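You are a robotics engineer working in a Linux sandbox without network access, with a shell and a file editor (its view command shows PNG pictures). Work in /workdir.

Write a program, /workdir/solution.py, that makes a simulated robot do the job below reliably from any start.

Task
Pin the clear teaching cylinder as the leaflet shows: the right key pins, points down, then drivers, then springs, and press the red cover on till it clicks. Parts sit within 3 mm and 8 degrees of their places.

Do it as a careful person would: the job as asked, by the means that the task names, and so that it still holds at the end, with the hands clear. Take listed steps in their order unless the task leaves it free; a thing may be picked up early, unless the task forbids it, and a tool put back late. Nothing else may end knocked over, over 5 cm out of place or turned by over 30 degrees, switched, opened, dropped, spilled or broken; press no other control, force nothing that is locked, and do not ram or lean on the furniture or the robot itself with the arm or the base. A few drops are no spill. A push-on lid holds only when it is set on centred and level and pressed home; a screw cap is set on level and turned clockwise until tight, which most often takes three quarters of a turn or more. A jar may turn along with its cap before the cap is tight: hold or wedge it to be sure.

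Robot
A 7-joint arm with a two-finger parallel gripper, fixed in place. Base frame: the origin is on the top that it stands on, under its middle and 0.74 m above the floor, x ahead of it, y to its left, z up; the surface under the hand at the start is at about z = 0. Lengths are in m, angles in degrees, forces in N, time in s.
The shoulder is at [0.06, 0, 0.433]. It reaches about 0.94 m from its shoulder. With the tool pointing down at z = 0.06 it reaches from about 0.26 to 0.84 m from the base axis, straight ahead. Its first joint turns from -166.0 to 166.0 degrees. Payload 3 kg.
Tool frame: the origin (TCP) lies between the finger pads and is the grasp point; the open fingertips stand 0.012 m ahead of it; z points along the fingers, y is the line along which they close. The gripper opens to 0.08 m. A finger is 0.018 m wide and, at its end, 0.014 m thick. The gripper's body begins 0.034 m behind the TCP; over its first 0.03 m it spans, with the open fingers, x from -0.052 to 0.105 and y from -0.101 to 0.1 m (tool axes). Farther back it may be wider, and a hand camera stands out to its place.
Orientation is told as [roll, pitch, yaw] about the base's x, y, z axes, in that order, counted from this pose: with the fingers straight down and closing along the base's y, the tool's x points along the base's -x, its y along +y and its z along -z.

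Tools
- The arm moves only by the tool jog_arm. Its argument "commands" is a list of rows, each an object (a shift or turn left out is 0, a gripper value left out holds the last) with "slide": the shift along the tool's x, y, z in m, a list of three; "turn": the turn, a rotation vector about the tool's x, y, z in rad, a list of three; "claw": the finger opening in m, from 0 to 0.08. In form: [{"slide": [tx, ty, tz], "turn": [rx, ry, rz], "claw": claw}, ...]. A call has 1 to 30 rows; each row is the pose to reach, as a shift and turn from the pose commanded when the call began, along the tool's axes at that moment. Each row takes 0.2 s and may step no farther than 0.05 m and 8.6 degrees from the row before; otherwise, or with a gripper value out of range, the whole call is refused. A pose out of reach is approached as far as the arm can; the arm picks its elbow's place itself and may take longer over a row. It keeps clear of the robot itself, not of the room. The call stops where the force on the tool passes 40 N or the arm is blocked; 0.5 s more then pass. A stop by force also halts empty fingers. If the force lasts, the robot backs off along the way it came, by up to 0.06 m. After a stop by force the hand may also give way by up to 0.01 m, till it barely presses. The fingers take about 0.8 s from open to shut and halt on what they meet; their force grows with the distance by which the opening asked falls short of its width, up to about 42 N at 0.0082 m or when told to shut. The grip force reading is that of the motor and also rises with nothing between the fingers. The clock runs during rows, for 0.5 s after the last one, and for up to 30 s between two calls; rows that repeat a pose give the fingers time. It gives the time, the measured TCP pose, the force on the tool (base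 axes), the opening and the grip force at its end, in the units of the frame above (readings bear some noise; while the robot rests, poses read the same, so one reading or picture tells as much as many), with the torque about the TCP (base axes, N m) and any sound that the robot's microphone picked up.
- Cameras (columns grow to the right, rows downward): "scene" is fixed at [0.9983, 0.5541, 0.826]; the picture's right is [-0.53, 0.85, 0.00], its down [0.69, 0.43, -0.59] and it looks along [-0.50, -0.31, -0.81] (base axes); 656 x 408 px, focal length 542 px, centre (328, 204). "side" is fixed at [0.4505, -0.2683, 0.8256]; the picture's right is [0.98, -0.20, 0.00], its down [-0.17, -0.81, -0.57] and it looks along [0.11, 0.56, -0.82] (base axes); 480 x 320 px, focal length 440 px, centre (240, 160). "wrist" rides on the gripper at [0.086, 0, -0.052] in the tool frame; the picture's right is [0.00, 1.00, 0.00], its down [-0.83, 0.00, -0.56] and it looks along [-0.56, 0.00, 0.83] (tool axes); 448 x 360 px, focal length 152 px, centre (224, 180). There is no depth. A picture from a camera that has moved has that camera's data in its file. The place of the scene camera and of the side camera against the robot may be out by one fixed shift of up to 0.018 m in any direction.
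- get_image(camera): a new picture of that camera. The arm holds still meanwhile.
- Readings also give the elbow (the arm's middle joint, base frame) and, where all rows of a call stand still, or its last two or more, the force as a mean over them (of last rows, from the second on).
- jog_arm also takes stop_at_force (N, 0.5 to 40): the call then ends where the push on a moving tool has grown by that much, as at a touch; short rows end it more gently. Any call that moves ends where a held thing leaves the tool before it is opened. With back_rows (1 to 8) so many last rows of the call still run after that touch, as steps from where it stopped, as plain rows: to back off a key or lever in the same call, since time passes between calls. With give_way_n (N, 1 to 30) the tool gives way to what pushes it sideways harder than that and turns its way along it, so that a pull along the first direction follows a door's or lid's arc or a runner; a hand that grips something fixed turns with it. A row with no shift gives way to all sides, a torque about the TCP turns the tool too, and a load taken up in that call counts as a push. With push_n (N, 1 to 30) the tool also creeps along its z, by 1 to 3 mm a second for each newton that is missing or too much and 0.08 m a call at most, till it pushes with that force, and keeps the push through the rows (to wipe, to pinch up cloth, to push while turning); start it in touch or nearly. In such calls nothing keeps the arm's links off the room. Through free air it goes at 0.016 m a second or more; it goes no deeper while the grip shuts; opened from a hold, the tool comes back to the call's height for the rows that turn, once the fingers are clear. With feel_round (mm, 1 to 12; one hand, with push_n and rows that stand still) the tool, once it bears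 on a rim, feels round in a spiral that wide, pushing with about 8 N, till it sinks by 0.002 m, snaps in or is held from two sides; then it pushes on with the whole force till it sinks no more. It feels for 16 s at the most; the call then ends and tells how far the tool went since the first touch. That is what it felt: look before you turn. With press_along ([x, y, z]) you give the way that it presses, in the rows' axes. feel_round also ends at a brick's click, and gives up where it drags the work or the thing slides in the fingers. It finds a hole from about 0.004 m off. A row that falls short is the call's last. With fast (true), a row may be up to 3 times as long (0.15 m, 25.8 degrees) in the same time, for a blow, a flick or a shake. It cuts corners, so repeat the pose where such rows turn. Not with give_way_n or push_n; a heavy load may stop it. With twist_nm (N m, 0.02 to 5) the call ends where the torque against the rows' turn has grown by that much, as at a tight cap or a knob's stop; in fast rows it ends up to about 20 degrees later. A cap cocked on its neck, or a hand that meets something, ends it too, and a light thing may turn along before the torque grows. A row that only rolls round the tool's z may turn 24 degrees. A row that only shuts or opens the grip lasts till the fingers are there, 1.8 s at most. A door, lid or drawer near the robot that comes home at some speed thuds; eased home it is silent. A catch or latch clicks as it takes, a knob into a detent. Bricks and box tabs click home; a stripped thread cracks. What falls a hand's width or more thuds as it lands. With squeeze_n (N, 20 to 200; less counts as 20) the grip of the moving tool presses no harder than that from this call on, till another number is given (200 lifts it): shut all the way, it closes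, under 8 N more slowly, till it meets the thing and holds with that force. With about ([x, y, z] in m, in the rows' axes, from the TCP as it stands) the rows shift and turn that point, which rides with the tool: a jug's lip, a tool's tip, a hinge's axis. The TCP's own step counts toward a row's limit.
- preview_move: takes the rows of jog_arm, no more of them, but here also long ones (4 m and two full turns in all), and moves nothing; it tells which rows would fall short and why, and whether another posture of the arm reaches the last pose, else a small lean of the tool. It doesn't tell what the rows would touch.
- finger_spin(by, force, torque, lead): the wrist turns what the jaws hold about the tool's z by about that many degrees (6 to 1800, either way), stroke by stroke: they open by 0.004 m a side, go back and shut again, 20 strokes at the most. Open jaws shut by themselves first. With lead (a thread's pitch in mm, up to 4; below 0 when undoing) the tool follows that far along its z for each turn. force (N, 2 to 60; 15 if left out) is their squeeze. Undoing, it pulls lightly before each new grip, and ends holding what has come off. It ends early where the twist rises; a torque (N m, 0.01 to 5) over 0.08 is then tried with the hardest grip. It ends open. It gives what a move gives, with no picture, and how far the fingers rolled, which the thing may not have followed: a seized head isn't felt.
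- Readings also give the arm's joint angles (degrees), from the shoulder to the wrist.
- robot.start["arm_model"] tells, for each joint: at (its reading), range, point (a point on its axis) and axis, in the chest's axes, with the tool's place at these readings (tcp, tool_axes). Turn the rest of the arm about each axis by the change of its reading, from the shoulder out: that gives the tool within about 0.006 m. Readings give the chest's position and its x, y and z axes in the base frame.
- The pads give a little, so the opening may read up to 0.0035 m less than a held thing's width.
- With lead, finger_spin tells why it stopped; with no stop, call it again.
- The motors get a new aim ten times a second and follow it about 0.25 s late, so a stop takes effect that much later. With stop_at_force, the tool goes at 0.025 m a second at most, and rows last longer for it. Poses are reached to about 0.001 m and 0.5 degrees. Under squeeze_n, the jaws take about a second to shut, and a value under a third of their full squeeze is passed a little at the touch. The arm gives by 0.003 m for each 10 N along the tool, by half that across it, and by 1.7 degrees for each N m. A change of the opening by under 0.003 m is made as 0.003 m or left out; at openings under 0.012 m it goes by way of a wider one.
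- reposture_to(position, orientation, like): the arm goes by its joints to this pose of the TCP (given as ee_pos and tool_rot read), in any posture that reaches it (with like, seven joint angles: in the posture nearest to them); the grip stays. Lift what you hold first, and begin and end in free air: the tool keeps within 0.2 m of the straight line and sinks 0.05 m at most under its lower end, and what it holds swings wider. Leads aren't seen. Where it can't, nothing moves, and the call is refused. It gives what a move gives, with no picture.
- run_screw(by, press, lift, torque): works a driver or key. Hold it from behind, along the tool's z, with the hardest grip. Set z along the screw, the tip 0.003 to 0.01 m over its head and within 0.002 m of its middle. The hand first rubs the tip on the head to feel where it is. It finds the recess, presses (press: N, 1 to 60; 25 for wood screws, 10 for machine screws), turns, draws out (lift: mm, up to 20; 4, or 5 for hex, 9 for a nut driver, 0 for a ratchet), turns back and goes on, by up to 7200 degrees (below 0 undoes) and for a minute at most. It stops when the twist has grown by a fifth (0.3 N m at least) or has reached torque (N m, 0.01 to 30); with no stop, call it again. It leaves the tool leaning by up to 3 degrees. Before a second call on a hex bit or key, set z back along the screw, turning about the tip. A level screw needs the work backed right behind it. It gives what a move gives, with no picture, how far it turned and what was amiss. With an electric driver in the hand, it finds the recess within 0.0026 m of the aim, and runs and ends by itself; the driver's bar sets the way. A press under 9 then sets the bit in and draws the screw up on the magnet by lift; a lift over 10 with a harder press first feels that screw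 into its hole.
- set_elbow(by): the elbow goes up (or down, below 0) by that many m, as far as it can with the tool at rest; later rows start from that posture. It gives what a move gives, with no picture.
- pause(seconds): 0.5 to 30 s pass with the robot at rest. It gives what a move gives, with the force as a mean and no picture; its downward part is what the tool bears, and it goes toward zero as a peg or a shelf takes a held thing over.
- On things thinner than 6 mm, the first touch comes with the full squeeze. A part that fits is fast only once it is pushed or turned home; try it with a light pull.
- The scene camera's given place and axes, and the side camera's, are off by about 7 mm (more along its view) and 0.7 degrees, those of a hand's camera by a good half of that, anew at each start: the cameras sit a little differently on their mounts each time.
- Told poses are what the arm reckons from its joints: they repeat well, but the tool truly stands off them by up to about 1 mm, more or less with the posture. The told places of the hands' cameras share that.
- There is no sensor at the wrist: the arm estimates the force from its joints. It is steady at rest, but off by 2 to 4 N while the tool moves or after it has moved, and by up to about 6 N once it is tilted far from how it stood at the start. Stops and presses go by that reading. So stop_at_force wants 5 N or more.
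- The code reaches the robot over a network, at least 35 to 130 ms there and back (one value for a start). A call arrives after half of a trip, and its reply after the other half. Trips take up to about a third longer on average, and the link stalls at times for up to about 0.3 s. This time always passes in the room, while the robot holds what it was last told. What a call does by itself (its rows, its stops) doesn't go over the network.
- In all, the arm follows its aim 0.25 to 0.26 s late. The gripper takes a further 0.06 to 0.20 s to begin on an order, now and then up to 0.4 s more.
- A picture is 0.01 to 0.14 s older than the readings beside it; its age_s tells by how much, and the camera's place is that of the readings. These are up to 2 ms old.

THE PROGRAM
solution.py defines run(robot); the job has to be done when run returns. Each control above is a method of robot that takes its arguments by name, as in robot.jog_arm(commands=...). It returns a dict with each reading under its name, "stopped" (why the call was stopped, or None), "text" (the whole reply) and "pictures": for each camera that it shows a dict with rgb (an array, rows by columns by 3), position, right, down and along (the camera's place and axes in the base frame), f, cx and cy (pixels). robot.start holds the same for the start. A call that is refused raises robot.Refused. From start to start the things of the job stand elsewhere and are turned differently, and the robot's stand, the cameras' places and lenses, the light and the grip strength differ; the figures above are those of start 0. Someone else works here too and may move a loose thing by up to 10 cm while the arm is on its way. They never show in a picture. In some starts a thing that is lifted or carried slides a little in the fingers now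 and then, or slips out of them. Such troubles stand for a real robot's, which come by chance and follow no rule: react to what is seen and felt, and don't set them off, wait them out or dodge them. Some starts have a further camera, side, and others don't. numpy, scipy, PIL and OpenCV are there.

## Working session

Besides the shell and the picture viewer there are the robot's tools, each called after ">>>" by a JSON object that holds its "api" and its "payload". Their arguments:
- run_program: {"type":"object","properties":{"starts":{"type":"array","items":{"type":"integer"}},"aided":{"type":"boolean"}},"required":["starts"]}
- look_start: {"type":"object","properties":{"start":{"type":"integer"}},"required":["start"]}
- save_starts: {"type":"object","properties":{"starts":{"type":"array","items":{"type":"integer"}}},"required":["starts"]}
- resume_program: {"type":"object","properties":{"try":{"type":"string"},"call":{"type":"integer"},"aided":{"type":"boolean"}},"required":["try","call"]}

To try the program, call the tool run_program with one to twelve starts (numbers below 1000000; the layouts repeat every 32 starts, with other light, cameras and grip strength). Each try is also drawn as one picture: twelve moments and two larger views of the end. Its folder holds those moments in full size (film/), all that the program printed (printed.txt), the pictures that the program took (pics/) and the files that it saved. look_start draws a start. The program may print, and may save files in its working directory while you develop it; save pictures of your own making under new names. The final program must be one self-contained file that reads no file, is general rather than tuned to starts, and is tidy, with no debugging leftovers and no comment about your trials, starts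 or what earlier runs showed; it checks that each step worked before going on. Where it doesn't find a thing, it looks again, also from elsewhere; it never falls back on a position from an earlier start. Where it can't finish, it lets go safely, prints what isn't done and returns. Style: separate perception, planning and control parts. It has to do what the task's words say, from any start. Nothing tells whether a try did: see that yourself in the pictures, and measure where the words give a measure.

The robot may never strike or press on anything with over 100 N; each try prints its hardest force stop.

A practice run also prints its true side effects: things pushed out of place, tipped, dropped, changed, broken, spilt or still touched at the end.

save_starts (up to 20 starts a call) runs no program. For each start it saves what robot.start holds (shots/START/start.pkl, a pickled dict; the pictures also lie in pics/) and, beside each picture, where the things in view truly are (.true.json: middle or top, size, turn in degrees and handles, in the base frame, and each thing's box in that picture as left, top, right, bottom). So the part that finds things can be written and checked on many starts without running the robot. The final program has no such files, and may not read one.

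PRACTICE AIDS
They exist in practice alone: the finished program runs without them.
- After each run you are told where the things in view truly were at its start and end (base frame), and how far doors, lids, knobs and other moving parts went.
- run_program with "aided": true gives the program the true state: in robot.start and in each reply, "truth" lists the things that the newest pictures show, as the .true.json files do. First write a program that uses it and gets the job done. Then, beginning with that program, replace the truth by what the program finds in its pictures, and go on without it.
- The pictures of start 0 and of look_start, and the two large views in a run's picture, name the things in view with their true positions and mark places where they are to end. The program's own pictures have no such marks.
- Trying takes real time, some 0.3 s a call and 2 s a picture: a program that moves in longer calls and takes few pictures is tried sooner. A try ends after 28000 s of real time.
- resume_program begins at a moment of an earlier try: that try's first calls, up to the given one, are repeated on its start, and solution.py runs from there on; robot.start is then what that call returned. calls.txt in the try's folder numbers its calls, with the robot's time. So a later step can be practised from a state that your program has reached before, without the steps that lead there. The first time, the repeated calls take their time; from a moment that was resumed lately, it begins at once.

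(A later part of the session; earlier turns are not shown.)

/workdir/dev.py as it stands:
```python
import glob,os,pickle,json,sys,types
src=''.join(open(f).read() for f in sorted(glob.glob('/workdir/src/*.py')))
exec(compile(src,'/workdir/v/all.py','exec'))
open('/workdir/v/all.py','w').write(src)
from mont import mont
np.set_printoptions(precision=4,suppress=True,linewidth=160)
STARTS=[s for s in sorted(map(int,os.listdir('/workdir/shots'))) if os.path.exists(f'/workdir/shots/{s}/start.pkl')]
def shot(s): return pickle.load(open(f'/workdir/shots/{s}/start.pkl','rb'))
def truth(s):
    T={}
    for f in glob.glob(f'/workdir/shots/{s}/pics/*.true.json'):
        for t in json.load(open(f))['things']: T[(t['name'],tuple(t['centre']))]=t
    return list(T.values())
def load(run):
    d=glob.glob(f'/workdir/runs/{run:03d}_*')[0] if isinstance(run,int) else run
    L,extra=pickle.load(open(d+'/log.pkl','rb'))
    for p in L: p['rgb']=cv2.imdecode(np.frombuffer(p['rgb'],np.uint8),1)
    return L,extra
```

```bash
cd /workdir && cat src/p_arm*
```

```text
# =============================================================================
# Control
# =============================================================================

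class Arm:
    """Moves the tool by absolute poses and takes pictures."""

    def __init__(self, robot):
        self.robot, self.reading = robot, robot.start
        self.kinematics = Kinematics(robot.start)
        self.mount = np.zeros(6)
        self.has_clicked = False

    @property
    def pose(self):
        roll, pitch, yaw = np.radians(self.reading["tool_rot"])
        return self.kinematics.unwound(Pose(np.array(self.reading["ee_pos"]), yaw, pitch, roll))

    @property
    def gap(self):
        return self.reading["finger_gap"]

    def follow(self, poses, claw=None, **options):
        """Go through poses, one in each row.  False if the arm was stopped."""
        start = self.pose
        rows = [{"slide": start.local(pose.p).tolist(),
                 "turn": Rotation.from_matrix(start.axes.T @ pose.axes).as_rotvec().tolist(),
                 **({} if claw is None else {"claw": claw})} for pose in poses]
        self.reading = self.robot.jog_arm(commands=rows, **options)
        self.has_clicked |= bool(re.search(r"heard:.*(snap|click)", self.reading["text"]))
        return not self.reading["stopped"]

    def move(self, *goals, step=0.04, **options):
        """Go from pose to pose in straight lines.  False if the arm didn't get there."""
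        poses = [self.pose]
        for goal in goals:
            poses += poses[-1].towards(goal, step, np.radians(7.5)) + [goal]
        del poses[0]
        while poses:
            turned = np.cumsum([0] + [abs(b.yaw - a.yaw) + abs(b.pitch - a.pitch) for a, b in zip(poses, poses[1:30])])
            count = np.searchsorted(turned, np.radians(100))
            if not self.follow(poses[:count], **options) or np.linalg.norm(self.pose.p - poses[count - 1].p) > 0.006:
                return False
            del poses[:count]
            if poses:
                self.raise_elbow()
        return True

    def raise_elbow(self):
        """Turning the hand swings the elbow out, toward the wall at times; this puts it back."""
        if abs(self.kinematics.swivel(np.radians(self.reading["joint angles"]))) > np.radians(18):
            self.reading = self.robot.set_elbow(by=0.15)

    def lower(self, goal, force=5, step=0.0015):
        """Go straight down to a pose, gently.  False if the tool met something before."""
        return self.move(goal.at_height(self.pose.p[2] - 0.0005), goal, step=step, stop_at_force=force)

    def bear_down(self, poses, push, **options):
        """Go through poses while pushing straight down."""
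        return self.follow(poses, push_n=push, press_along=(self.pose.axes.T @ -UP).tolist(), **options)

    def feel_round(self, width, push):
        self.bear_down([self.pose] * 3, push, feel_round=width)

    def grip(self, claw, **options):
        self.follow([self.pose], claw, **options)

    def shoot(self):
        """A picture from the hand, with the pose and the opening that go with it."""
        return self.robot.get_image(camera="wrist")["pictures"]["wrist"], self.pose, self.gap

    def look(self):
        return hand_view(*self.shoot(), self.mount)

    def look_from_room(self):
        """New views from the fixed cameras."""
        cameras = [name for name in ("scene", "side") if name in self.robot.start["pictures"]]
        return [View(self.robot.get_image(camera=name)["pictures"][name]) for name in cameras]
```

```bash
cd /workdir && cat src/q_job* | head -420
```

```text
class GaveUp(Exception):
    """The job can't go on; the text says why."""


class Job:
    """The steps of the leaflet, each checked and, if need be, tried again."""

    def __init__(self, robot):
        self.arm = Arm(robot)
        self.bench = None
        self.steps = [(kind, n % 5) for n, kind in enumerate(KEY_PINS + ("driver",) * 5 + ("spring",) * 5)]
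        self.surveys = 0
        self.taken_from = None  # the grasp of what is in the fingers
        self.home = None        # where the part of the present step was first taken from

    def planner(self, without=None):
        return Planner(self.arm.kinematics, self.bench, without)

    def rise(self):
        return self.arm.move(self.arm.pose.at_height(max(TRAVEL_Z, self.arm.pose.p[2])))

    def travel(self, goal, claw=None, **load):
        """Go up, across and down to a pose.  False if the arm didn't get there."""
        way = self.planner().route(self.arm.pose, goal, **load)
        if way is None or (self.arm.pose.p[2] < TRAVEL_Z - 0.005 and not self.rise()):
            return False
        if not self.arm.move(*way[1:], claw=claw):
            return False
        self.arm.raise_elbow()
        return goal.p[2] > TRAVEL_Z - 0.001 or self.arm.move(goal)

    # ---- Finding things ----

    def find_cylinder(self):
        """Find the cylinder from the room, then calibrate the hand camera on it."""
        arm = self.arm
        arm.move(arm.pose.at_height(max(0.31, arm.pose.p[2])))
        room = [View(arm.robot.start["pictures"]["scene"])]
        for _ in range(3):
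            places = [found for view in room for found in search_cylinder(view, view.on_level(view.centre, 0.05), 0.4, 2)]
            for _, place in sorted(places, key=lambda found: -found[0])[:2]:
                shots = self.circle_cylinder(place, room)
                if shots:
                    return shots
            arm.move(arm.kinematics.unwound(Pose(0.35 * heading(arm.kinematics.bearing(arm.pose.p)) + 0.45 * UP, arm.pose.yaw)))
            room = arm.look_from_room()
        raise GaveUp("the cylinder was not found")

    def circle_cylinder(self, place, room):
        """Pictures of the cylinder from four sides; None if it isn't at that place."""
        arm, bearing = self.arm, self.arm.kinematics.bearing(place.at([0, 0, 0]))
        if not arm.move(arm.kinematics.unwound(Pose(place.at([0, 0, 0.30]), bearing))):
            return None
        overview = arm.shoot()
        score, place = search_cylinder(hand_view(*overview, arm.mount), [place.x, place.y], 0.12)[0]
        if score < 0.15:
            return None
        shots = []
        for swing in np.radians([-90, 0, 90, 180]):
            arm.move(arm.kinematics.unwound(Pose(place.at([0, 0, 0.20]), bearing + swing)))
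            arm.raise_elbow()
            shots.append(arm.shoot())
        fit = calibrate(shots, place)
        if fit is None:
            arm.move(arm.pose.at_height(0.31))
            return None
        arm.mount, place = fit
        views = [hand_view(*shot, arm.mount) for shot in shots + [overview]]
        self.bench = Bench(place, find_leaflet(views + room[:1], [place.x, place.y]))
        return shots

    def tour(self):
        """Pictures from points all round the cylinder; each tour takes other points."""
        cylinder, kinematics, shots = self.bench.cylinder, self.arm.kinematics, []
        spread, twist = ((1.0, 0.0), (1.4, 0.5), (0.75, -1.0), (1.2, -0.5))[self.surveys % 4]
        self.surveys += 1
        for angle in np.radians(np.arange(0, 360, 45)) + twist:
            point = cylinder.at([0.22 * spread * np.cos(angle), 0.13 * spread * np.sin(angle) - 0.045, 0])
            bearing = kinematics.bearing(point)
            pose = self.planner().viewpoint(point - 0.03 * heading(bearing + twist), bearing + twist, 0.20)
            if pose and self.travel(pose, claw=0.08):
                shots.append(self.arm.shoot())
        return shots

    def survey(self, shots):
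        """Bring the bench up to date from pictures taken all over it."""
        bench = self.bench
        centre, bench.cover = [bench.cylinder.x, bench.cylinder.y], None
        views = [hide_fixtures(hand_view(*shot, self.arm.mount), bench) for shot in shots]
        if not views:
            raise GaveUp("the arm can't get to where it sees the table")
        trays, strips = find_holders(views, bench.cylinder)
        bench.trays, bench.strips = max(trays, bench.trays, key=len), max(strips, bench.strips, key=len)
        bench.cover = search_cover(views, centre, 0.48, COVER_SIZE[2] / 2)
        parts = find_parts([hide_fixtures(view, bench) for view in views], bench, centre, 0.46)
        name_brass(parts, bench, self.wanted("yellow") > 0)
        springs = sorted((part for part in parts if part.kind == "spring"), key=lambda part: -part.score)
        count = max(self.wanted("spring"), sum(spring.score > SURE_SPRING for spring in springs))
        bench.parts = [part for part in parts if part.kind != "spring"] + springs[:count]
        bench.guesses = springs[count:count + 10]

    def prepare(self):
        shots = self.find_cylinder() + self.tour()
        self.arm.mount, self.bench.cylinder = calibrate(shots, self.bench.cylinder) or (self.arm.mount, self.bench.cylinder)
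        self.survey(shots)

    def check_cylinder(self, view):
        """Bring the cylinder's place up to date from a view of its top."""
        cylinder = self.bench.cylinder
        if (view.origin - cylinder.at([0, 0, TOP_Z]))[2] < 0.05:
            return
        fit = fit_cylinder(view, cylinder, 0.008)
        if fit is None:
            fit = fit_cylinder(view, search_cylinder(view, [cylinder.x, cylinder.y], 0.12)[0][1], 0.004)
        if fit:
            self.bench.cylinder = min((fit[0], fit[0].reversed()), key=lambda p: abs(wrap(p.yaw - cylinder.yaw)))

    # ---- Pins and springs ----

    def wanted(self, kind):
        """How many parts of a kind are still to go in."""
        return sum(step[0] == kind for step in self.steps)

    def candidates(self, kind):
        """The listed parts of a kind, the likeliest first, and no more than are wanted."""
        parts = sorted((part for part in self.bench.parts if part.kind == kind), key=lambda part: -part.score)
        return parts[:self.wanted(kind)]

    def is_ready(self, part):
        """Whether a part can go in as it is.  A key pin that fell may stand on its flat end."""
        if part.stands:
            return part.kind not in KEY_PINS or self.home is None or np.linalg.norm(part.centre - self.home) < 0.004
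        return part.lies and not part.is_doubtful

    def choose(self, kind, index):
        """The grasp of a part of that kind, and the part as it is listed; None if there is none."""
        guesses = self.bench.guesses if kind == "spring" else []
        for parts in [self.candidates(kind)] + [[guess] for guess in guesses]:
            grasps = ((self.planner(part).grasp(part, index), part) for part in parts if self.is_ready(part))
            pinches = ((self.planner(part).pinch(part), part) for part in parts)
            for option, part in itertools.chain(grasps, pinches):
                if option:
                    return option, part
        return None

    def approach(self, option, listed):
        """Look at a part from above and from near its grasp.  The grasp made exact, or None."""
        planner, part, views = self.planner(listed), option.part, []
        above = planner.viewpoint(part.centre, option.pose.yaw, 0.16)
        if above and self.travel(above, claw=option.gap):
            views.append(self.arm.look())
        if not self.travel(option.pose.moved(APPROACH * UP), claw=option.gap):
            return None
        if planner.in_sight(option.pose, part) or not views:
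            views.append(self.arm.look())
        seen = refit_part(views, part, self.bench)
        self.bench.forget(listed)
        if seen is None:
            return None
        exact = option.following(seen)
        is_as_planned = abs(seen.axis @ part.axis) > 0.95 if option.is_pinch else (
            seen.axis @ part.axis > 0.98 and self.is_ready(seen))
        if (not is_as_planned or np.linalg.norm(seen.centre - part.centre) > 0.004
                or planner.finger_room(exact.pose, exact.gap) < 0.0):
            self.bench.parts.append(seen)
            return None
        return exact

    def holds(self, width):
        return -0.0035 < self.arm.gap - width < 0.0015

    def lift(self):
        """Draw what is held out of its place, and up.  False if it was lost."""
        return self.arm.move(self.arm.pose.moved(0.015 * UP), self.arm.pose.at_height(TRAVEL_Z))

    def release(self, gap):
        self.arm.grip(gap)
        self.taken_from = None
        self.rise()

    def take(self, option):
        """Shut the fingers on a part.  The part in the tool's frame, or None."""
        arm = self.arm
        self.taken_from = option
        if not arm.lower(option.pose, force=8, step=0.004) and arm.pose.p[2] > option.pose.p[2] + 0.002:
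            return None
        arm.grip(0.0, squeeze_n=25 if option.part.stands else 35)
        if not (arm.gap > RADIUS if option.is_pinch else self.holds(2 * RADIUS)):
            return None
        if self.home is None:
            self.home = option.part.centre
        return arm.pose.gripping(option.part, arm.gap)

    def lay_down(self, held):
        """Lay a held part on the open table, where it can be seen and taken well."""
        plan = self.planner().lay_down(held, self.arm.pose)
        if plan and self.travel(plan[0].moved(APPROACH * UP)):
            self.arm.lower(plan[0], force=6, step=0.003)
            self.release(self.arm.gap + 0.008)
            self.bench.parts.append(plan[1])
            return True
        return False

    def fetch(self, kind, index):
        """Lift a part so that it can go into a chamber.  The part in the tool's frame, or None."""
        for _ in range(16):
            choice = self.choose(kind, index)
            if choice is None:
                return None
            option = self.approach(*choice)
            if option is None:
                continue
            held = self.take(option)
            if held is None and self.arm.gap < RADIUS:  # nothing was there
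                self.let_go()
            elif held is None or not self.lift():
                return None
            elif not option.is_pinch:
                return held
            elif not self.lay_down(held):
                return None
        return None

    def insert(self, held, index):
        """Carry a held part to a chamber and let it in.  False if it didn't get there."""
        arm = self.arm
        mouth = self.planner().over_chamber(index, held, arm.pose)
        if mouth is None or not self.travel(mouth.at_height(TRAVEL_Z)):
            return False
        for attempt in range(4):
            self.check_cylinder(arm.look())
            if not self.holds(2 * RADIUS):
                return False
            mouth = mouth.placing(held.foot, self.bench.cylinder.at(chamber(index)))
            inside = mouth.at_height(TOP_Z + tips_below(mouth.pitch) + 0.0015)
            arm.lower(mouth.moved(0.003 * UP), force=7, step=0.004)
            if not arm.lower(inside) and self.holds(2 * RADIUS):
                arm.feel_round(4 + attempt, 6)
            miss = arm.pose.p - inside.p
            if miss[2] < 0.002 and np.hypot(*miss[:2]) < 0.006 and self.holds(2 * RADIUS):
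                self.release(0.021)
                return True
            self.rise()
        return False

    def is_in(self, kind, index):
        """Whether a part is seen in its chamber, from where the hand is or else from the front."""
        for attempt in range(2):
            front = attempt and self.planner().over_chamber(index, Part(kind, 0.01 * UP, -UP), self.arm.pose)
            if not attempt or (front and self.travel(front.at_height(TRAVEL_Z - 0.02), claw=0.03)):
                view = self.arm.look()
                self.check_cylinder(view)
                if shows_in_chamber(view, kind, index, self.bench.cylinder):
                    return True
        return False

    def let_go(self):
        """Put what is in the fingers back where it came from, and lift the hand."""
        arm, option, self.taken_from = self.arm, self.taken_from, None
        if option and arm.gap > 0.008 and arm.pose.p[2] > option.pose.p[2] + 0.003:
            if self.travel(option.pose.moved(APPROACH * UP)):
                arm.lower(option.pose, step=0.003)
        if option:
            arm.grip(max(option.gap, arm.gap + 0.006))
        self.rise()

    def clear_top(self, kind):
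        """Feel along the cylinder's top for a part that came to rest there.  True if there was one."""
        arm, cylinder = self.arm, self.bench.cylinder
        for index in range(5):
            pose = self.planner().fingertips_at(cylinder.at(chamber(index, TOP_Z + 0.002)))
            if not (arm.move(pose, claw=0.07, stop_at_force=10) if index else self.travel(pose, claw=0.07)):
                break
            arm.grip(0.0, squeeze_n=25)
            if arm.gap > RADIUS:
                part = Part(kind, cylinder.at(chamber(index, TOP_Z + RADIUS)), cylinder.axes[:, 0], score=1.0)
                held = arm.pose.gripping(part, arm.gap)
                if self.lift():
                    self.lay_down(held)
                return True
            arm.grip(0.07)
        return False

    def all_on_table(self, kind):
        """Whether as many parts of a kind are in sight as are still to go in."""
        sure = [part for part in self.candidates(kind) if kind != "spring" or part.score > SURE_SPRING]
        return len(sure) == self.wanted(kind)

    def fill(self, kind, index):
        """Get one part into a chamber."""
        self.home = None
        for _ in range(10):
            held = self.fetch(kind, index)
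            let_in = held and self.insert(held, index)
            if let_in and self.is_in(kind, index):
                return
            self.let_go()
            self.survey(self.tour())
            if self.home is not None and not self.all_on_table(kind):
                if self.is_in(kind, index) or (not self.clear_top(kind) and let_in):
                    return
        raise GaveUp(f"no {kind} could be put into chamber {index + 1}")

    # ---- The cover ----

    def find_cover(self):
        """Look for the cover on the cylinder, else all over the table."""
        cylinder = self.bench.cylinder
        seat = Solid(cylinder.at([0, 0, COVER_SEAT_Z]), cylinder.axes)
        if self.travel(self.planner().fingertips_at(seat.centre).at_height(0.20), claw=0.08):
            view = self.arm.look()
            guess = refit_cover(view, seat) or search_cover([view], seat.centre, 0.16, COVER_SEAT_Z + 0.004)
            self.bench.cover = guess and refit_cover(view, guess)
        if self.bench.cover is None:
            self.survey(self.tour())

    def approach_cover(self, pose, gap):
        """Look at the cover from above a pose that was planned for it.  The pose made exact, or None."""
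        planned = self.bench.cover
        if not self.travel(pose.moved(APPROACH * UP), claw=gap):
            return None
        seen = self.bench.cover = refit_cover(self.arm.look(), planned)
        if seen is None or np.abs(seen.at(COVER_CORNERS) - planned.at(COVER_CORNERS)).max() > 0.006:
            return None
        swing = wrap(seen.flat.yaw - planned.flat.yaw)
        return replace(pose, p=seen.centre + turn("z", swing) @ (pose.p - planned.centre), yaw=pose.yaw + swing)

    def drag_cover(self, start, end):
        """Draw the cover over the table with the fingertips, to where it can be taken."""
        arm, touch = self.arm, self.approach_cover(start, 0.0)
        if touch:
            arm.lower(touch.moved(0.002 * UP), force=8, step=0.004)
            arm.bear_down([arm.pose] * 8, 8)
            arm.bear_down(arm.pose.towards(end.moved(arm.pose.p - start.p), 0.004, np.radians(2)), 8)
            arm.move(arm.pose.moved(APPROACH * UP))
            self.bench.cover = search_cover([arm.look()], arm.pose.p, 0.12, COVER_SIZE[2] / 2)

    def take_cover(self, option):
        """Pick the cover up.  Its place in the tool's frame, or None."""
        arm, pose = self.arm, self.approach_cover(option.pose, option.gap)
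        if pose is None:
            return None
        cover, self.bench.cover = self.bench.cover, None
        arm.lower(pose, force=8, step=0.004)
        arm.grip(0.0, squeeze_n=200)
        held, self.taken_from = arm.pose.relative(cover), replace(option, pose=pose)
        return held if self.holds(COVER_SIZE[1]) and self.lift() else None

    def see_held_cover(self, held, view):
        """The cover in the tool's frame, as it may have slid or tipped in the fingers."""
        guess = self.arm.pose.carrying(held)
        seen = fit_cover([view], guess, IN_HAND) or fit_cover([view], guess, ANYHOW)
        return self.arm.pose.relative(seen) if seen else held

    def seat_cover(self, held):
        """Carry the held cover to the cylinder, slip it over the top and let go of it there."""
        arm = self.arm
        load = np.r_[finger_points(COVER_SIZE[1]), held.at(box_surface(-COVER_SIZE / 2, COVER_SIZE / 2, 0.011))]
        for attempt in range(6):
            seat, aside = self.planner().over_top(held, arm.pose), -0.055 * self.bench.cylinder.axes[:, 1]
            if seat is None or not self.travel(seat.moved(aside).at_height(TRAVEL_Z), load=load):
                return
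            view = arm.look()
            held = self.see_held_cover(held, view)
            view.hide(arm.pose.carrying(held).at(COVER_CORNERS * [1.02, 1.1, 1.2]))
            self.check_cylinder(view)
            seat = self.planner().over_top(held, arm.pose)
            if seat is None or not self.holds(COVER_SIZE[1]) or not arm.move(seat.at_height(TRAVEL_Z)):
                return
            arm.lower(seat.moved(0.011 * UP), force=8, step=0.004)
            arm.lower(seat, force=6, step=0.001)
            for feel in (False, True):
                if feel:
                    arm.feel_round(3 + attempt, 8)
                if not self.holds(COVER_SIZE[1]):
                    return
                held = self.see_held_cover(held, arm.look())
                if arm.has_clicked or is_down(arm.pose.carrying(held), self.bench.cylinder):
                    self.release(0.046)
                    return

    def press_cover(self):
        """Press on the seated cover, harder each time, till it clicks."""
        arm = self.arm
        for along, forces in ((0.0, (15, 25, 33, 40)), (-0.035, (25, 35)), (0.035, (25, 35))):
            rest = self.planner().fingertips_at(self.bench.cover.at([along, 0, COVER_SIZE[2] / 2]))
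            if arm.has_clicked or not self.travel(rest.moved(0.008 * UP), claw=0.0):
                break
            for force in forces:
                arm.lower(rest.moved(-0.016 * UP), force=force, step=0.001)
                arm.move(rest.moved(0.004 * UP))
                if arm.has_clicked:
                    break
        self.bench.cover = None

    def move_cover(self, may_drag):
        """Take the cover to the cylinder or, where it is awkward to take, a bit nearer."""
        cover = self.bench.cover
        planner = self.planner(cover)
        grasp = planner.cover_grasp(cover)
        stroke = planner.cover_drag(cover, grasp) if may_drag or not grasp else None
        if stroke:
            self.drag_cover(*stroke)
        elif grasp:
            held = self.take_cover(grasp)
            if held:
                self.seat_cover(held)
        else:
            self.bench.cover = None
        self.let_go()

    def put_cover_on(self):
        """Do what the cover's place calls for, till it has clicked and is seen to be on."""
        self.arm.has_clicked, presses = False, 0
        for attempt in range(20):
            cover, cylinder = self.bench.cover, self.bench.cylinder
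            if cover is None:
                self.find_cover()
            elif self.arm.has_clicked and cover.centre[2] > TOP_Z - 0.01:
                return
```

```bash
cd /workdir && sed -n 415,460p src/q_job.py; cat data.py; cat rep.py; cat body.py; cat build.sh; ls
```

```text
        for attempt in range(20):
            cover, cylinder = self.bench.cover, self.bench.cylinder
            if cover is None:
                self.find_cover()
            elif self.arm.has_clicked and cover.centre[2] > TOP_Z - 0.01:
                return
            elif not is_down(cover, cylinder):
                self.arm.has_clicked = False
                self.move_cover(may_drag=attempt < 5 and cover.centre[2] < BOARD_Z)
            elif presses < 2:
                presses += 1
                self.press_cover()
            else:
                raise GaveUp("the cover is on but did not click")
        raise GaveUp("the cover could not be put on")

    def work(self):
        self.prepare()
        while self.steps:
            self.fill(*self.steps[0])
            del self.steps[0]
        self.put_cover_on()

    def stand_clear(self):
        self.let_go()
        self.arm.move(self.arm.pose.at_height(max(0.25, self.arm.pose.p[2])))


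def run(robot):
    job = Job(robot)
    try:
        job.work()
        print("Done: the key pins, drivers and springs are in, and the cover has clicked.")
    except (GaveUp, robot.Refused) as reason:
        left = [f"{kind} in chamber {index + 1}" for kind, index in job.steps] + ["the cover"]
        print(f"Stopped: {reason}. Not done: {', '.join(left)}.")
    finally:
        job.stand_clear()
from dev import *
def tpose(p): r,pi,y=np.radians(p['tool_rot']);return Pose(np.array(p['ee_pos']),y,pi,r)
def hv(p,m): return hand_view(p,tpose(p),p['finger_gap'],m)
C=pickle.load(open('v/cals.pkl','rb'));F=pickle.load(open('v/fix.pkl','rb'))
C2=pickle.load(open('v/cals2.pkl','rb')) if os.path.exists('v/cals2.pkl') else {}
def tpart(t):
    k=t['name'].split()[0];k={'brass':'driver','pin':'spring'}.get(k,k)
    p=Part(k,np.array(t['centre']),score=1.)
    if t['tilt']>20: p.axis=heading(np.radians(t["yaw"]+90))
    return p
def tparts(T): return [tpart(t) for t in T if 'cover' not in t['name']]
def lev(p): return p and Solid(p.at([0,0,.008]),p.axes)
def survey(s):
    d,m,c=C[s];f=F[s];L,_=load(d)
    B=Bench(Flat(*c),Flat(*f['leaflet']),[Flat(*t) for t in f['trays']],[Flat(*t) for t in f['strips']],lev(Flat(*f['cover'])),tparts(truth(s)))
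    W=[p for p in L if p['cam']=='wrist']
    V=[hv(p,m) for p in W]
    return B,V,W
def decoys(B):
    t=B.trays[0]
    if t.local([B.cylinder.x,B.cylinder.y,0])[1]<0: t=t.reversed()
    return [Part('orange',t.at([-.066,.027,.004+.0095])),Part('pink',t.at([.044,-.022,.004+.0185]))]
def full(s,run='011'):
    L,E=load(f'runs/{run}_start{s}')
    B=Bench(Flat(*E['cyl']),Flat(*E['leaflet']),[Flat(*t) for t in E['trays']],[Flat(*t) for t in E['strips']],None,tparts(truth(s)))
    m,c=C2[s,run];B.cylinder=Flat(*c)
    return B,[p for p in L if p['cam']=='wrist'],m
def jobrun(run,s):
    L,E=load(f'runs/{run}_start{s}');f=lambda x:x and Flat(*x)
    return Bench(f(E['cyl']),f(E['leaflet']),[f(t) for t in E['trays']],[f(t) for t in E['strips']],lev(f(E.get('cover')))),L,E['mount']
def calls(L,a,b): return [p for p in L if a<p['call']<=b and p['cam']=='wrist']
def draw(v,parts,half=45,at=None):
    im=np.clip(v.rgb,0,255).astype(np.uint8);k=4;im=cv2.resize(im,None,fx=k,fy=k,interpolation=cv2.INTER_CUBIC)
    for p,c in zip(parts,((255,0,255),(0,255,0),(0,255,255))):
        pts=p.solid.at(p.corners()) if isinstance(p,Part) else p.at(COVER_CORNERS)
        cv2.polylines(im,[cv2.convexHull(((v.project(pts)+.5)*k).round().astype(np.int32))],True,c)
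    x,y=(v.project(parts[0].centre if at is None else at)*k).astype(int);h=half*k
    im=cv2.copyMakeBorder(im,h,h,h,h,cv2.BORDER_CONSTANT);return im[max(y,0):y+2*h,max(x,0):x+2*h]
import sys,re,glob
# compact report of a run: rep.py 012 [start]
for d in sorted(glob.glob(f'runs/{sys.argv[1]}_start'+(sys.argv[2] if sys.argv[2:] else '*'))):
    o=open(d+'/out.txt').read().split('\n');sp=open(d+'/spy.txt').read().split('\n')
    c=lambda r:sum(bool(re.search(r,l)) for l in o)
    print(d[5:],'fill',c(r'^fill'),'feel',c('bear_down'),'survey',c(r'^ *survey'),'appNone',c('approach .*-> None'),'pickNone',c('take .*-> None'),'insF',c('insert .*-> False'),'isinF',c('is_in .*-> False'),'travelF',c('travel .*-> False'),'moveF',c(' move .*-> False'),'elbow',sum(' set ' in l[:9] for l in sp),'heard',[(l.split()[0],re.findall(r'heard: (\w+)',l)[0]) for l in sp if 'heard' in l],'hard',re.findall(r'(\d+), the hardest at (\d+)',''.join(sp))[-1:],'left',[l.split()[0] for l in sp if re.search('slid|slip|left the|leaves',l)],[l for l in o if 'Error' in l or 'GaveUp:' in l])
main=run
def run(robot): dev_run(robot,main)
#!/bin/bash
cd /workdir; cat src/*.py > v/clean.py
if [ "$1" = clean ]; then cp v/clean.py solution.py; else cat v/clean.py devlog.py devtrace.py ${1:-body.py} > solution.py; fi
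python3 -m py_compile solution.py
__pycache__
body.py
body_a1.py
body_a2.py
body_c.py
body_d.py
body_n.py
body_s.py
build.sh
data.py
dev.py
devlog.py
devtrace.py
e1.py
e2.py
ed.py
geo.py
kin.py
lib0.py
mont.py
pics
rep.py
runs
sh.py
shots
solution.py
src
start0
t1.py
t10.py
t11.py
t12.py
t13.py
t2.py
t20.py
t21.py
t22.py
t23.py
t24.py
t25.py
t26.py
t27.py
t28.py
t29.py
t3.py
t30.py
t31.py
t32.py
t33.py
t34.py
t35.py
t36.py
t37.py
t38.py
t39.py
t4.py
t40.py
t41.py
t42.py
t43.py
t44.py
t45.py
t46.py
t47.py
t48.py
t49.py
t5.py
t50.py
t51.py
t52.py
t53.py
t54.py
t55.py
t56.py
t57.py
t58.py
t59.py
t6.py
t60.py
t61.py
t62.py
t63.py
t64.py
t65.py
t66.py
t67.py
t68.py
t69.py
t7.py
t70.py
t71.py
t72.py
t73.py
t8.py
t9.py
t_cal.py
t_cal2.py
tab.py
tw.py
up.py
v
```

```bash
cd /workdir && ls tries 2>/dev/null | tail -20; d=$(ls -d */019_start4* 2>/dev/null | head -1); echo $d; ls $d; cat $d/out.txt | head -80
```

```text
runs/019_start4
calls.txt
film
film.png
log.pkl
out.txt
pics
printed.txt
solution.py
spy.txt
  circle_cylinder #1-11 F(518.8 282.5 46.0) [] -> [4]
 find_cylinder #0-11 -> [4]
 tour #11-29 -> [8]
 survey #29-29 [12] -> None F(516.3 282.9 45.0) S(686.0 513.8 8.0|0.0 0.0 26.2) 1 2 red(566.9 180.2 15.0 0.53) blue(621.4 74.9 15.5 0.67) green(668.6 274.4 14.0 0.64) orange(536.5 148.1 13.5 0.53) purple(580.0 40.9 17.0 0.59) driver(332.1 197.7 15.0 0.55) yellow(598.3 212.7 16.5 0.38) driver(457.5 86.0 15.0 0.54) driver(395.0 142.0 15.0 0.52) driver(426.1 114.0 15.0 0.53) driver(363.8 170.0 15.0 0.51) pink(649.9 191.6 22.5 0.28) spring(561.7 437.8 12.0 0.65) spring(779.2 258.2 12.0 0.64) spring(697.9 312.8 16.0 0.57) spring(638.9 372.3 16.0 0.56) spring(667.5 342.8 16.0 0.54)
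prepare #0-29 -> None
  approach #29-36 opt[green(668.6 274.4 14.0 0.64) P(668.6 274.4 26.0|30 0 0) g28] green(668.6 274.4 14.0 0.64) -> opt[green(668.6 274.7 14.0 0.70) P(668.6 274.7 26.0|30 0 0) g28] err [-0.8  0.3  0. ] green 
  take #36-38 opt[green(668.6 274.7 14.0 0.70) P(668.6 274.7 26.0|30 0 0) g28] -> green_0^-90(0.2 -0.0 12.7 0.70)
 fetch #29-39 green 0 -> green_0^-90(0.2 -0.0 12.7 0.70)
  check_cylinder #41-41  -> None F(516.2 283.1 45.1) inhand [ 0.4 -0.8 12.1] tilt 0
 insert #39-45 green_0^-90(0.2 -0.0 12.7 0.70) 0 -> True
  check_cylinder #46-46  -> None F(516.2 282.9 45.0)
 is_in #45-46 green 0 -> True
fill #29-46 green 0 -> None
  approach #46-54 opt[red(566.9 180.2 15.0 0.53) P(566.9 180.2 25.5|128 0 0) g28] red(566.9 180.2 15.0 0.53) -> opt[red(565.6 181.4 15.0 0.65) P(565.6 181.4 25.5|128 0 0) g28] err [-1.4 -0.5  0. ] red ke
  take #54-56 opt[red(565.6 181.4 15.0 0.65) P(565.6 181.4 25.5|128 0 0) g28] -> red_-0^-90(0.3 -0.0 10.9 0.65)
 fetch #46-57 red 1 -> red_-0^-90(0.3 -0.0 10.9 0.65)
  check_cylinder #59-59  -> None F(516.4 282.9 45.0) inhand [ 2.2  0.3 11.3] tilt 0
  lower #60-61 P(501.3 268.3 141.5|135 0 0) -> False P(501.2 268.6 146.2|135 0 -0) [0.1, -0.5, 1.8] 
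  bear_down #61-62 -> False P(500.8 268.8 140.6|135 0 0) [0.7, -0.4, 1.5] the force on the tool passed its limit at 40 N (the readings are from 
 insert #57-64 red_-0^-90(0.3 -0.0 10.9 0.65) 1 -> True
  check_cylinder #65-65  -> None F(516.6 282.6 44.9)
 is_in #64-65 red 1 -> True
fill #46-65 red 1 -> None
  approach #65-72 opt[purple(580.0 40.9 17.0 0.59) P(580.0 40.9 32.0|30 0 0) g28] purple(580.0 40.9 17.0 0.59) -> opt[purple(580.0 41.4 17.0 0.63) P(580.0 41.4 32.0|30 0 0) g28] err [-0.2  0.4  0. ] purple
  take #72-74 opt[purple(580.0 41.4 17.0 0.63) P(580.0 41.4 32.0|30 0 0) g28] -> purple_-0^-90(-0.1 -0.0 15.1 0.63)
 fetch #65-75 purple 2 -> purple_-0^-90(-0.1 -0.0 15.1 0.63)
   move #75-76 P(516.5 282.7 180.0|-45 0 0) -> False P(525.5 249.4 180.7|-35 0 0) [1.4, -0.5, 0.8] the held thing left the tool
  travel #75-76 P(516.5 282.7 180.0|-45 0 0) -> False
 insert #75-76 purple_-0^-90(-0.1 -0.0 15.1 0.63) 2 -> False
 let_go #76-78 -> None
 tour #78-95 -> [8]
 survey #95-95 [8] -> None F(516.6 282.6 44.9) S(685.0 512.7 8.0|0.0 0.0 26.9) 1 2 blue(622.3 75.7 15.5 0.71) orange(536.1 149.6 13.5 0.49) yellow(599.1 212.1 16.5 0.41) driver(457.7 86.1 15.0 0.54) driver(426.2 113.8 15.0 0.56) purple_86(552.3 215.6 7.0 0.58) driver(394.6 141.8 15.0 0.53) driver(332.2 197.7 15.0 0.51) pink(649.1 191.7 22.5 0.37) driver(363.6 169.5 15.0 0.45) spring(561.8 438.3 12.0 0.64) spring(778.7 257.5 12.0 0.62) spring(638.7 373.0 16.0 0.60) spring(698.8 313.2 16.0 0.56) spring(669.3 343.0 16.0 0.55)
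 all_on_table #95-95 purple -> True
  approach #95-100 pinch[purple_86(552.3 215.6 7.0 0.58) P(551.5 216.5 20.6|131 -24 0) g50] purple_86(552.3 215.6 7.0 0.58) -> None
  approach #100-106 pinch[purple_78(549.2 219.4 7.0 0.58) P(548.3 220.2 20.6|138 -24 0) g52] purple_78(549.2 219.4 7.0 0.58) -> pinch[purple_78?(549.4 218.3 7.0 0.58) P(548.5 219.2 20.6|138 -24 0) g52] err [-3.8 -0.7  1.7] purple
  take #106-108 pinch[purple_78?(549.4 218.3 7.0 0.58) P(548.5 219.2 20.6|138 -24 0) g52] -> purple_-180^24?(6.6 0.0 13.0 0.58)
  lay_down #109-114 purple_-180^24?(6.6 0.0 13.0 0.58) -> True
  approach #114-121 opt[purple_48(516.3 28.1 7.0 0.58) P(522.9 35.3 16.9|48 30 0) g28] purple_48(516.3 28.1 7.0 0.58) -> opt[purple_46(514.6 25.4 7.0 0.70) P(521.4 32.5 16.9|46 30 0) g28] err [-0.6 -0.1 -0.3] purple
  take #121-123 opt[purple_46(514.6 25.4 7.0 0.70) P(521.4 32.5 16.9|46 30 0) g28] -> purple_180^-30(3.4 -0.0 13.2 0.70)
 fetch #95-124 purple 2 -> purple_180^-30(3.4 -0.0 13.2 0.70)
  check_cylinder #127-127  -> None F(516.6 282.6 44.9) inhand [ 4.2  0.1 13.2] tilt 0
  lower #128-129 P(523.4 275.8 143.3|135 -60 0) -> False P(523.7 276.0 150.9|135 -60 0) [-2.2, 0.6, 0.6] 
  bear_down #129-130 -> False P(523.6 275.6 142.1|135 -60 -0) [-1.7, 0.6, 1.5] it sank and bears again, or is held from two sides
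 insert #124-132 purple_180^-30(3.4 -0.0 13.2 0.70) 2 -> True
  check_cylinder #133-133  -> None F(516.6 282.6 44.9)
 is_in #132-133 purple 2 -> True
fill #65-133 purple 2 -> None
  approach #133-138 opt[yellow(599.1 212.1 16.5 0.41) P(599.1 212.1 27.0|135 0 0) g28] yellow(599.1 212.1 16.5 0.41) -> opt[yellow(598.5 210.7 16.5 0.59) P(598.5 210.7 27.0|135 0 0) g28] err [-1.5  0.6  0.5] yellow
  take #138-140 opt[yellow(598.5 210.7 16.5 0.59) P(598.5 210.7 27.0|135 0 0) g28] -> yellow_180^-90(0.5 -0.0 10.6 0.59)
 fetch #133-141 yellow 3 -> yellow_180^-90(0.5 -0.0 10.6 0.59)
  check_cylinder #143-143  -> None F(516.6 282.9 44.9) inhand [ 2.3  0.  10.4] tilt 0
  lower #144-145 P(531.1 298.1 141.5|135 -0 0) -> False P(531.2 298.5 148.2|135 -0 0) [-1.6, 0.0, 2.2] 
  bear_down #145-146 -> False P(530.2 299.0 140.6|135 -0 -0) [-0.9, -0.1, 1.7] it sank and bears again, or is held from two sides
 insert #141-148 yellow_180^-90(0.5 -0.0 10.6 0.59) 3 -> True
  check_cylinder #149-149  -> None F(516.7 282.8 44.9)
 is_in #148-149 yellow 3 -> True
fill #133-149 yellow 3 -> None
  approach #149-156 opt[blue(622.3 75.7 15.5 0.71) P(622.3 75.7 29.0|38 0 0) g28] blue(622.3 75.7 15.5 0.71) -> opt[blue(621.2 75.6 15.5 0.74) P(621.2 75.6 29.0|38 0 0) g28] err [-0.5  0.3  0.5] blue k
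  take #156-158 opt[blue(621.2 75.6 15.5 0.74) P(621.2 75.6 29.0|38 0 0) g28] -> blue_180^-90(0.0 0.0 13.4 0.74)
 fetch #149-159 blue 4 -> blue_180^-90(0.0 0.0 13.4 0.74)
  check_cylinder #161-161  -> None F(516.6 282.8 44.9) inhand [ 0.4  0.4 13.5] tilt 0
  lower #162-163 P(546.4 312.4 141.5|135 -0 0) -> False P(546.5 312.4 153.1|135 -0 -0) [-0.1, -0.1, 0.9] 
  bear_down #163-164 -> False P(545.9 312.0 140.6|135 0 0) [0.3, 0.8, 1.2] it sank and bears again, or is held from two sides
 insert #159-166 blue_180^-90(0.0 0.0 13.4 0.74) 4 -> True
  check_cylinder #167-167  -> None F(516.6 282.9 44.9)
 is_in #166-167 blue 4 -> True
fill #149-167 blue 4 -> None
  approach #167-174 opt[driver(426.2 113.8 15.0 0.56) P(426.2 113.8 25.5|45 0 0) g28] driver(426.2 113.8 15.0 0.56) -> opt[driver(426.0 113.8 15.0 0.59) P(426.0 113.8 25.5|45 0 0) g28] err [ 0.1 -0.2  0. ] brass 
  take #174-176 opt[driver(426.0 113.8 15.0 0.59) P(426.0 113.8 25.5|45 0 0) g28] -> driver_-0^-90(0.3 0.0 10.6 0.59)
 fetch #167-177 driver 0 -> driver_-0^-90(0.3 0.0 10.6 0.59)
  check_cylinder #179-179  -> None F(516.3 282.7 44.9) inhand [ 0.1  0.8 10.6] tilt 0
 insert #177-183 driver_-0^-90(0.3 0.0 10.6 0.59) 0 -> True
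  check_cylinder #184-184  -> None F(516.6 282.5 44.8)
 is_in #183-184 driver 0 -> True
fill #167-184 driver 0 -> None
  approach #184-191 opt[driver(457.7 86.1 15.0 0.54) P(457.7 86.1 25.5|45 0 0) g28] driver(457.7 86.1 15.0 0.54) -> opt[driver(457.3 85.9 15.0 0.59) P(457.3 85.9 25.5|45 0 0) g28] err [-0.1 -0.2  0. ] brass 
  take #191-193 opt[driver(457.3 85.9 15.0 0.59) P(457.3 85.9 25.5|45 0 0) g28] -> driver_0^-90(0.4 0.0 10.8 0.59)
 fetch #184-194 driver 1 -> driver_0^-90(0.4 0.0 10.8 0.59)
  check_cylinder #196-196  -> None F(516.3 282.6 44.9) inhand [ 0.3 -0.3 11.1] tilt 0
 insert #194-200 driver_0^-90(0.4 0.0 10.8 0.59) 1 -> True
```

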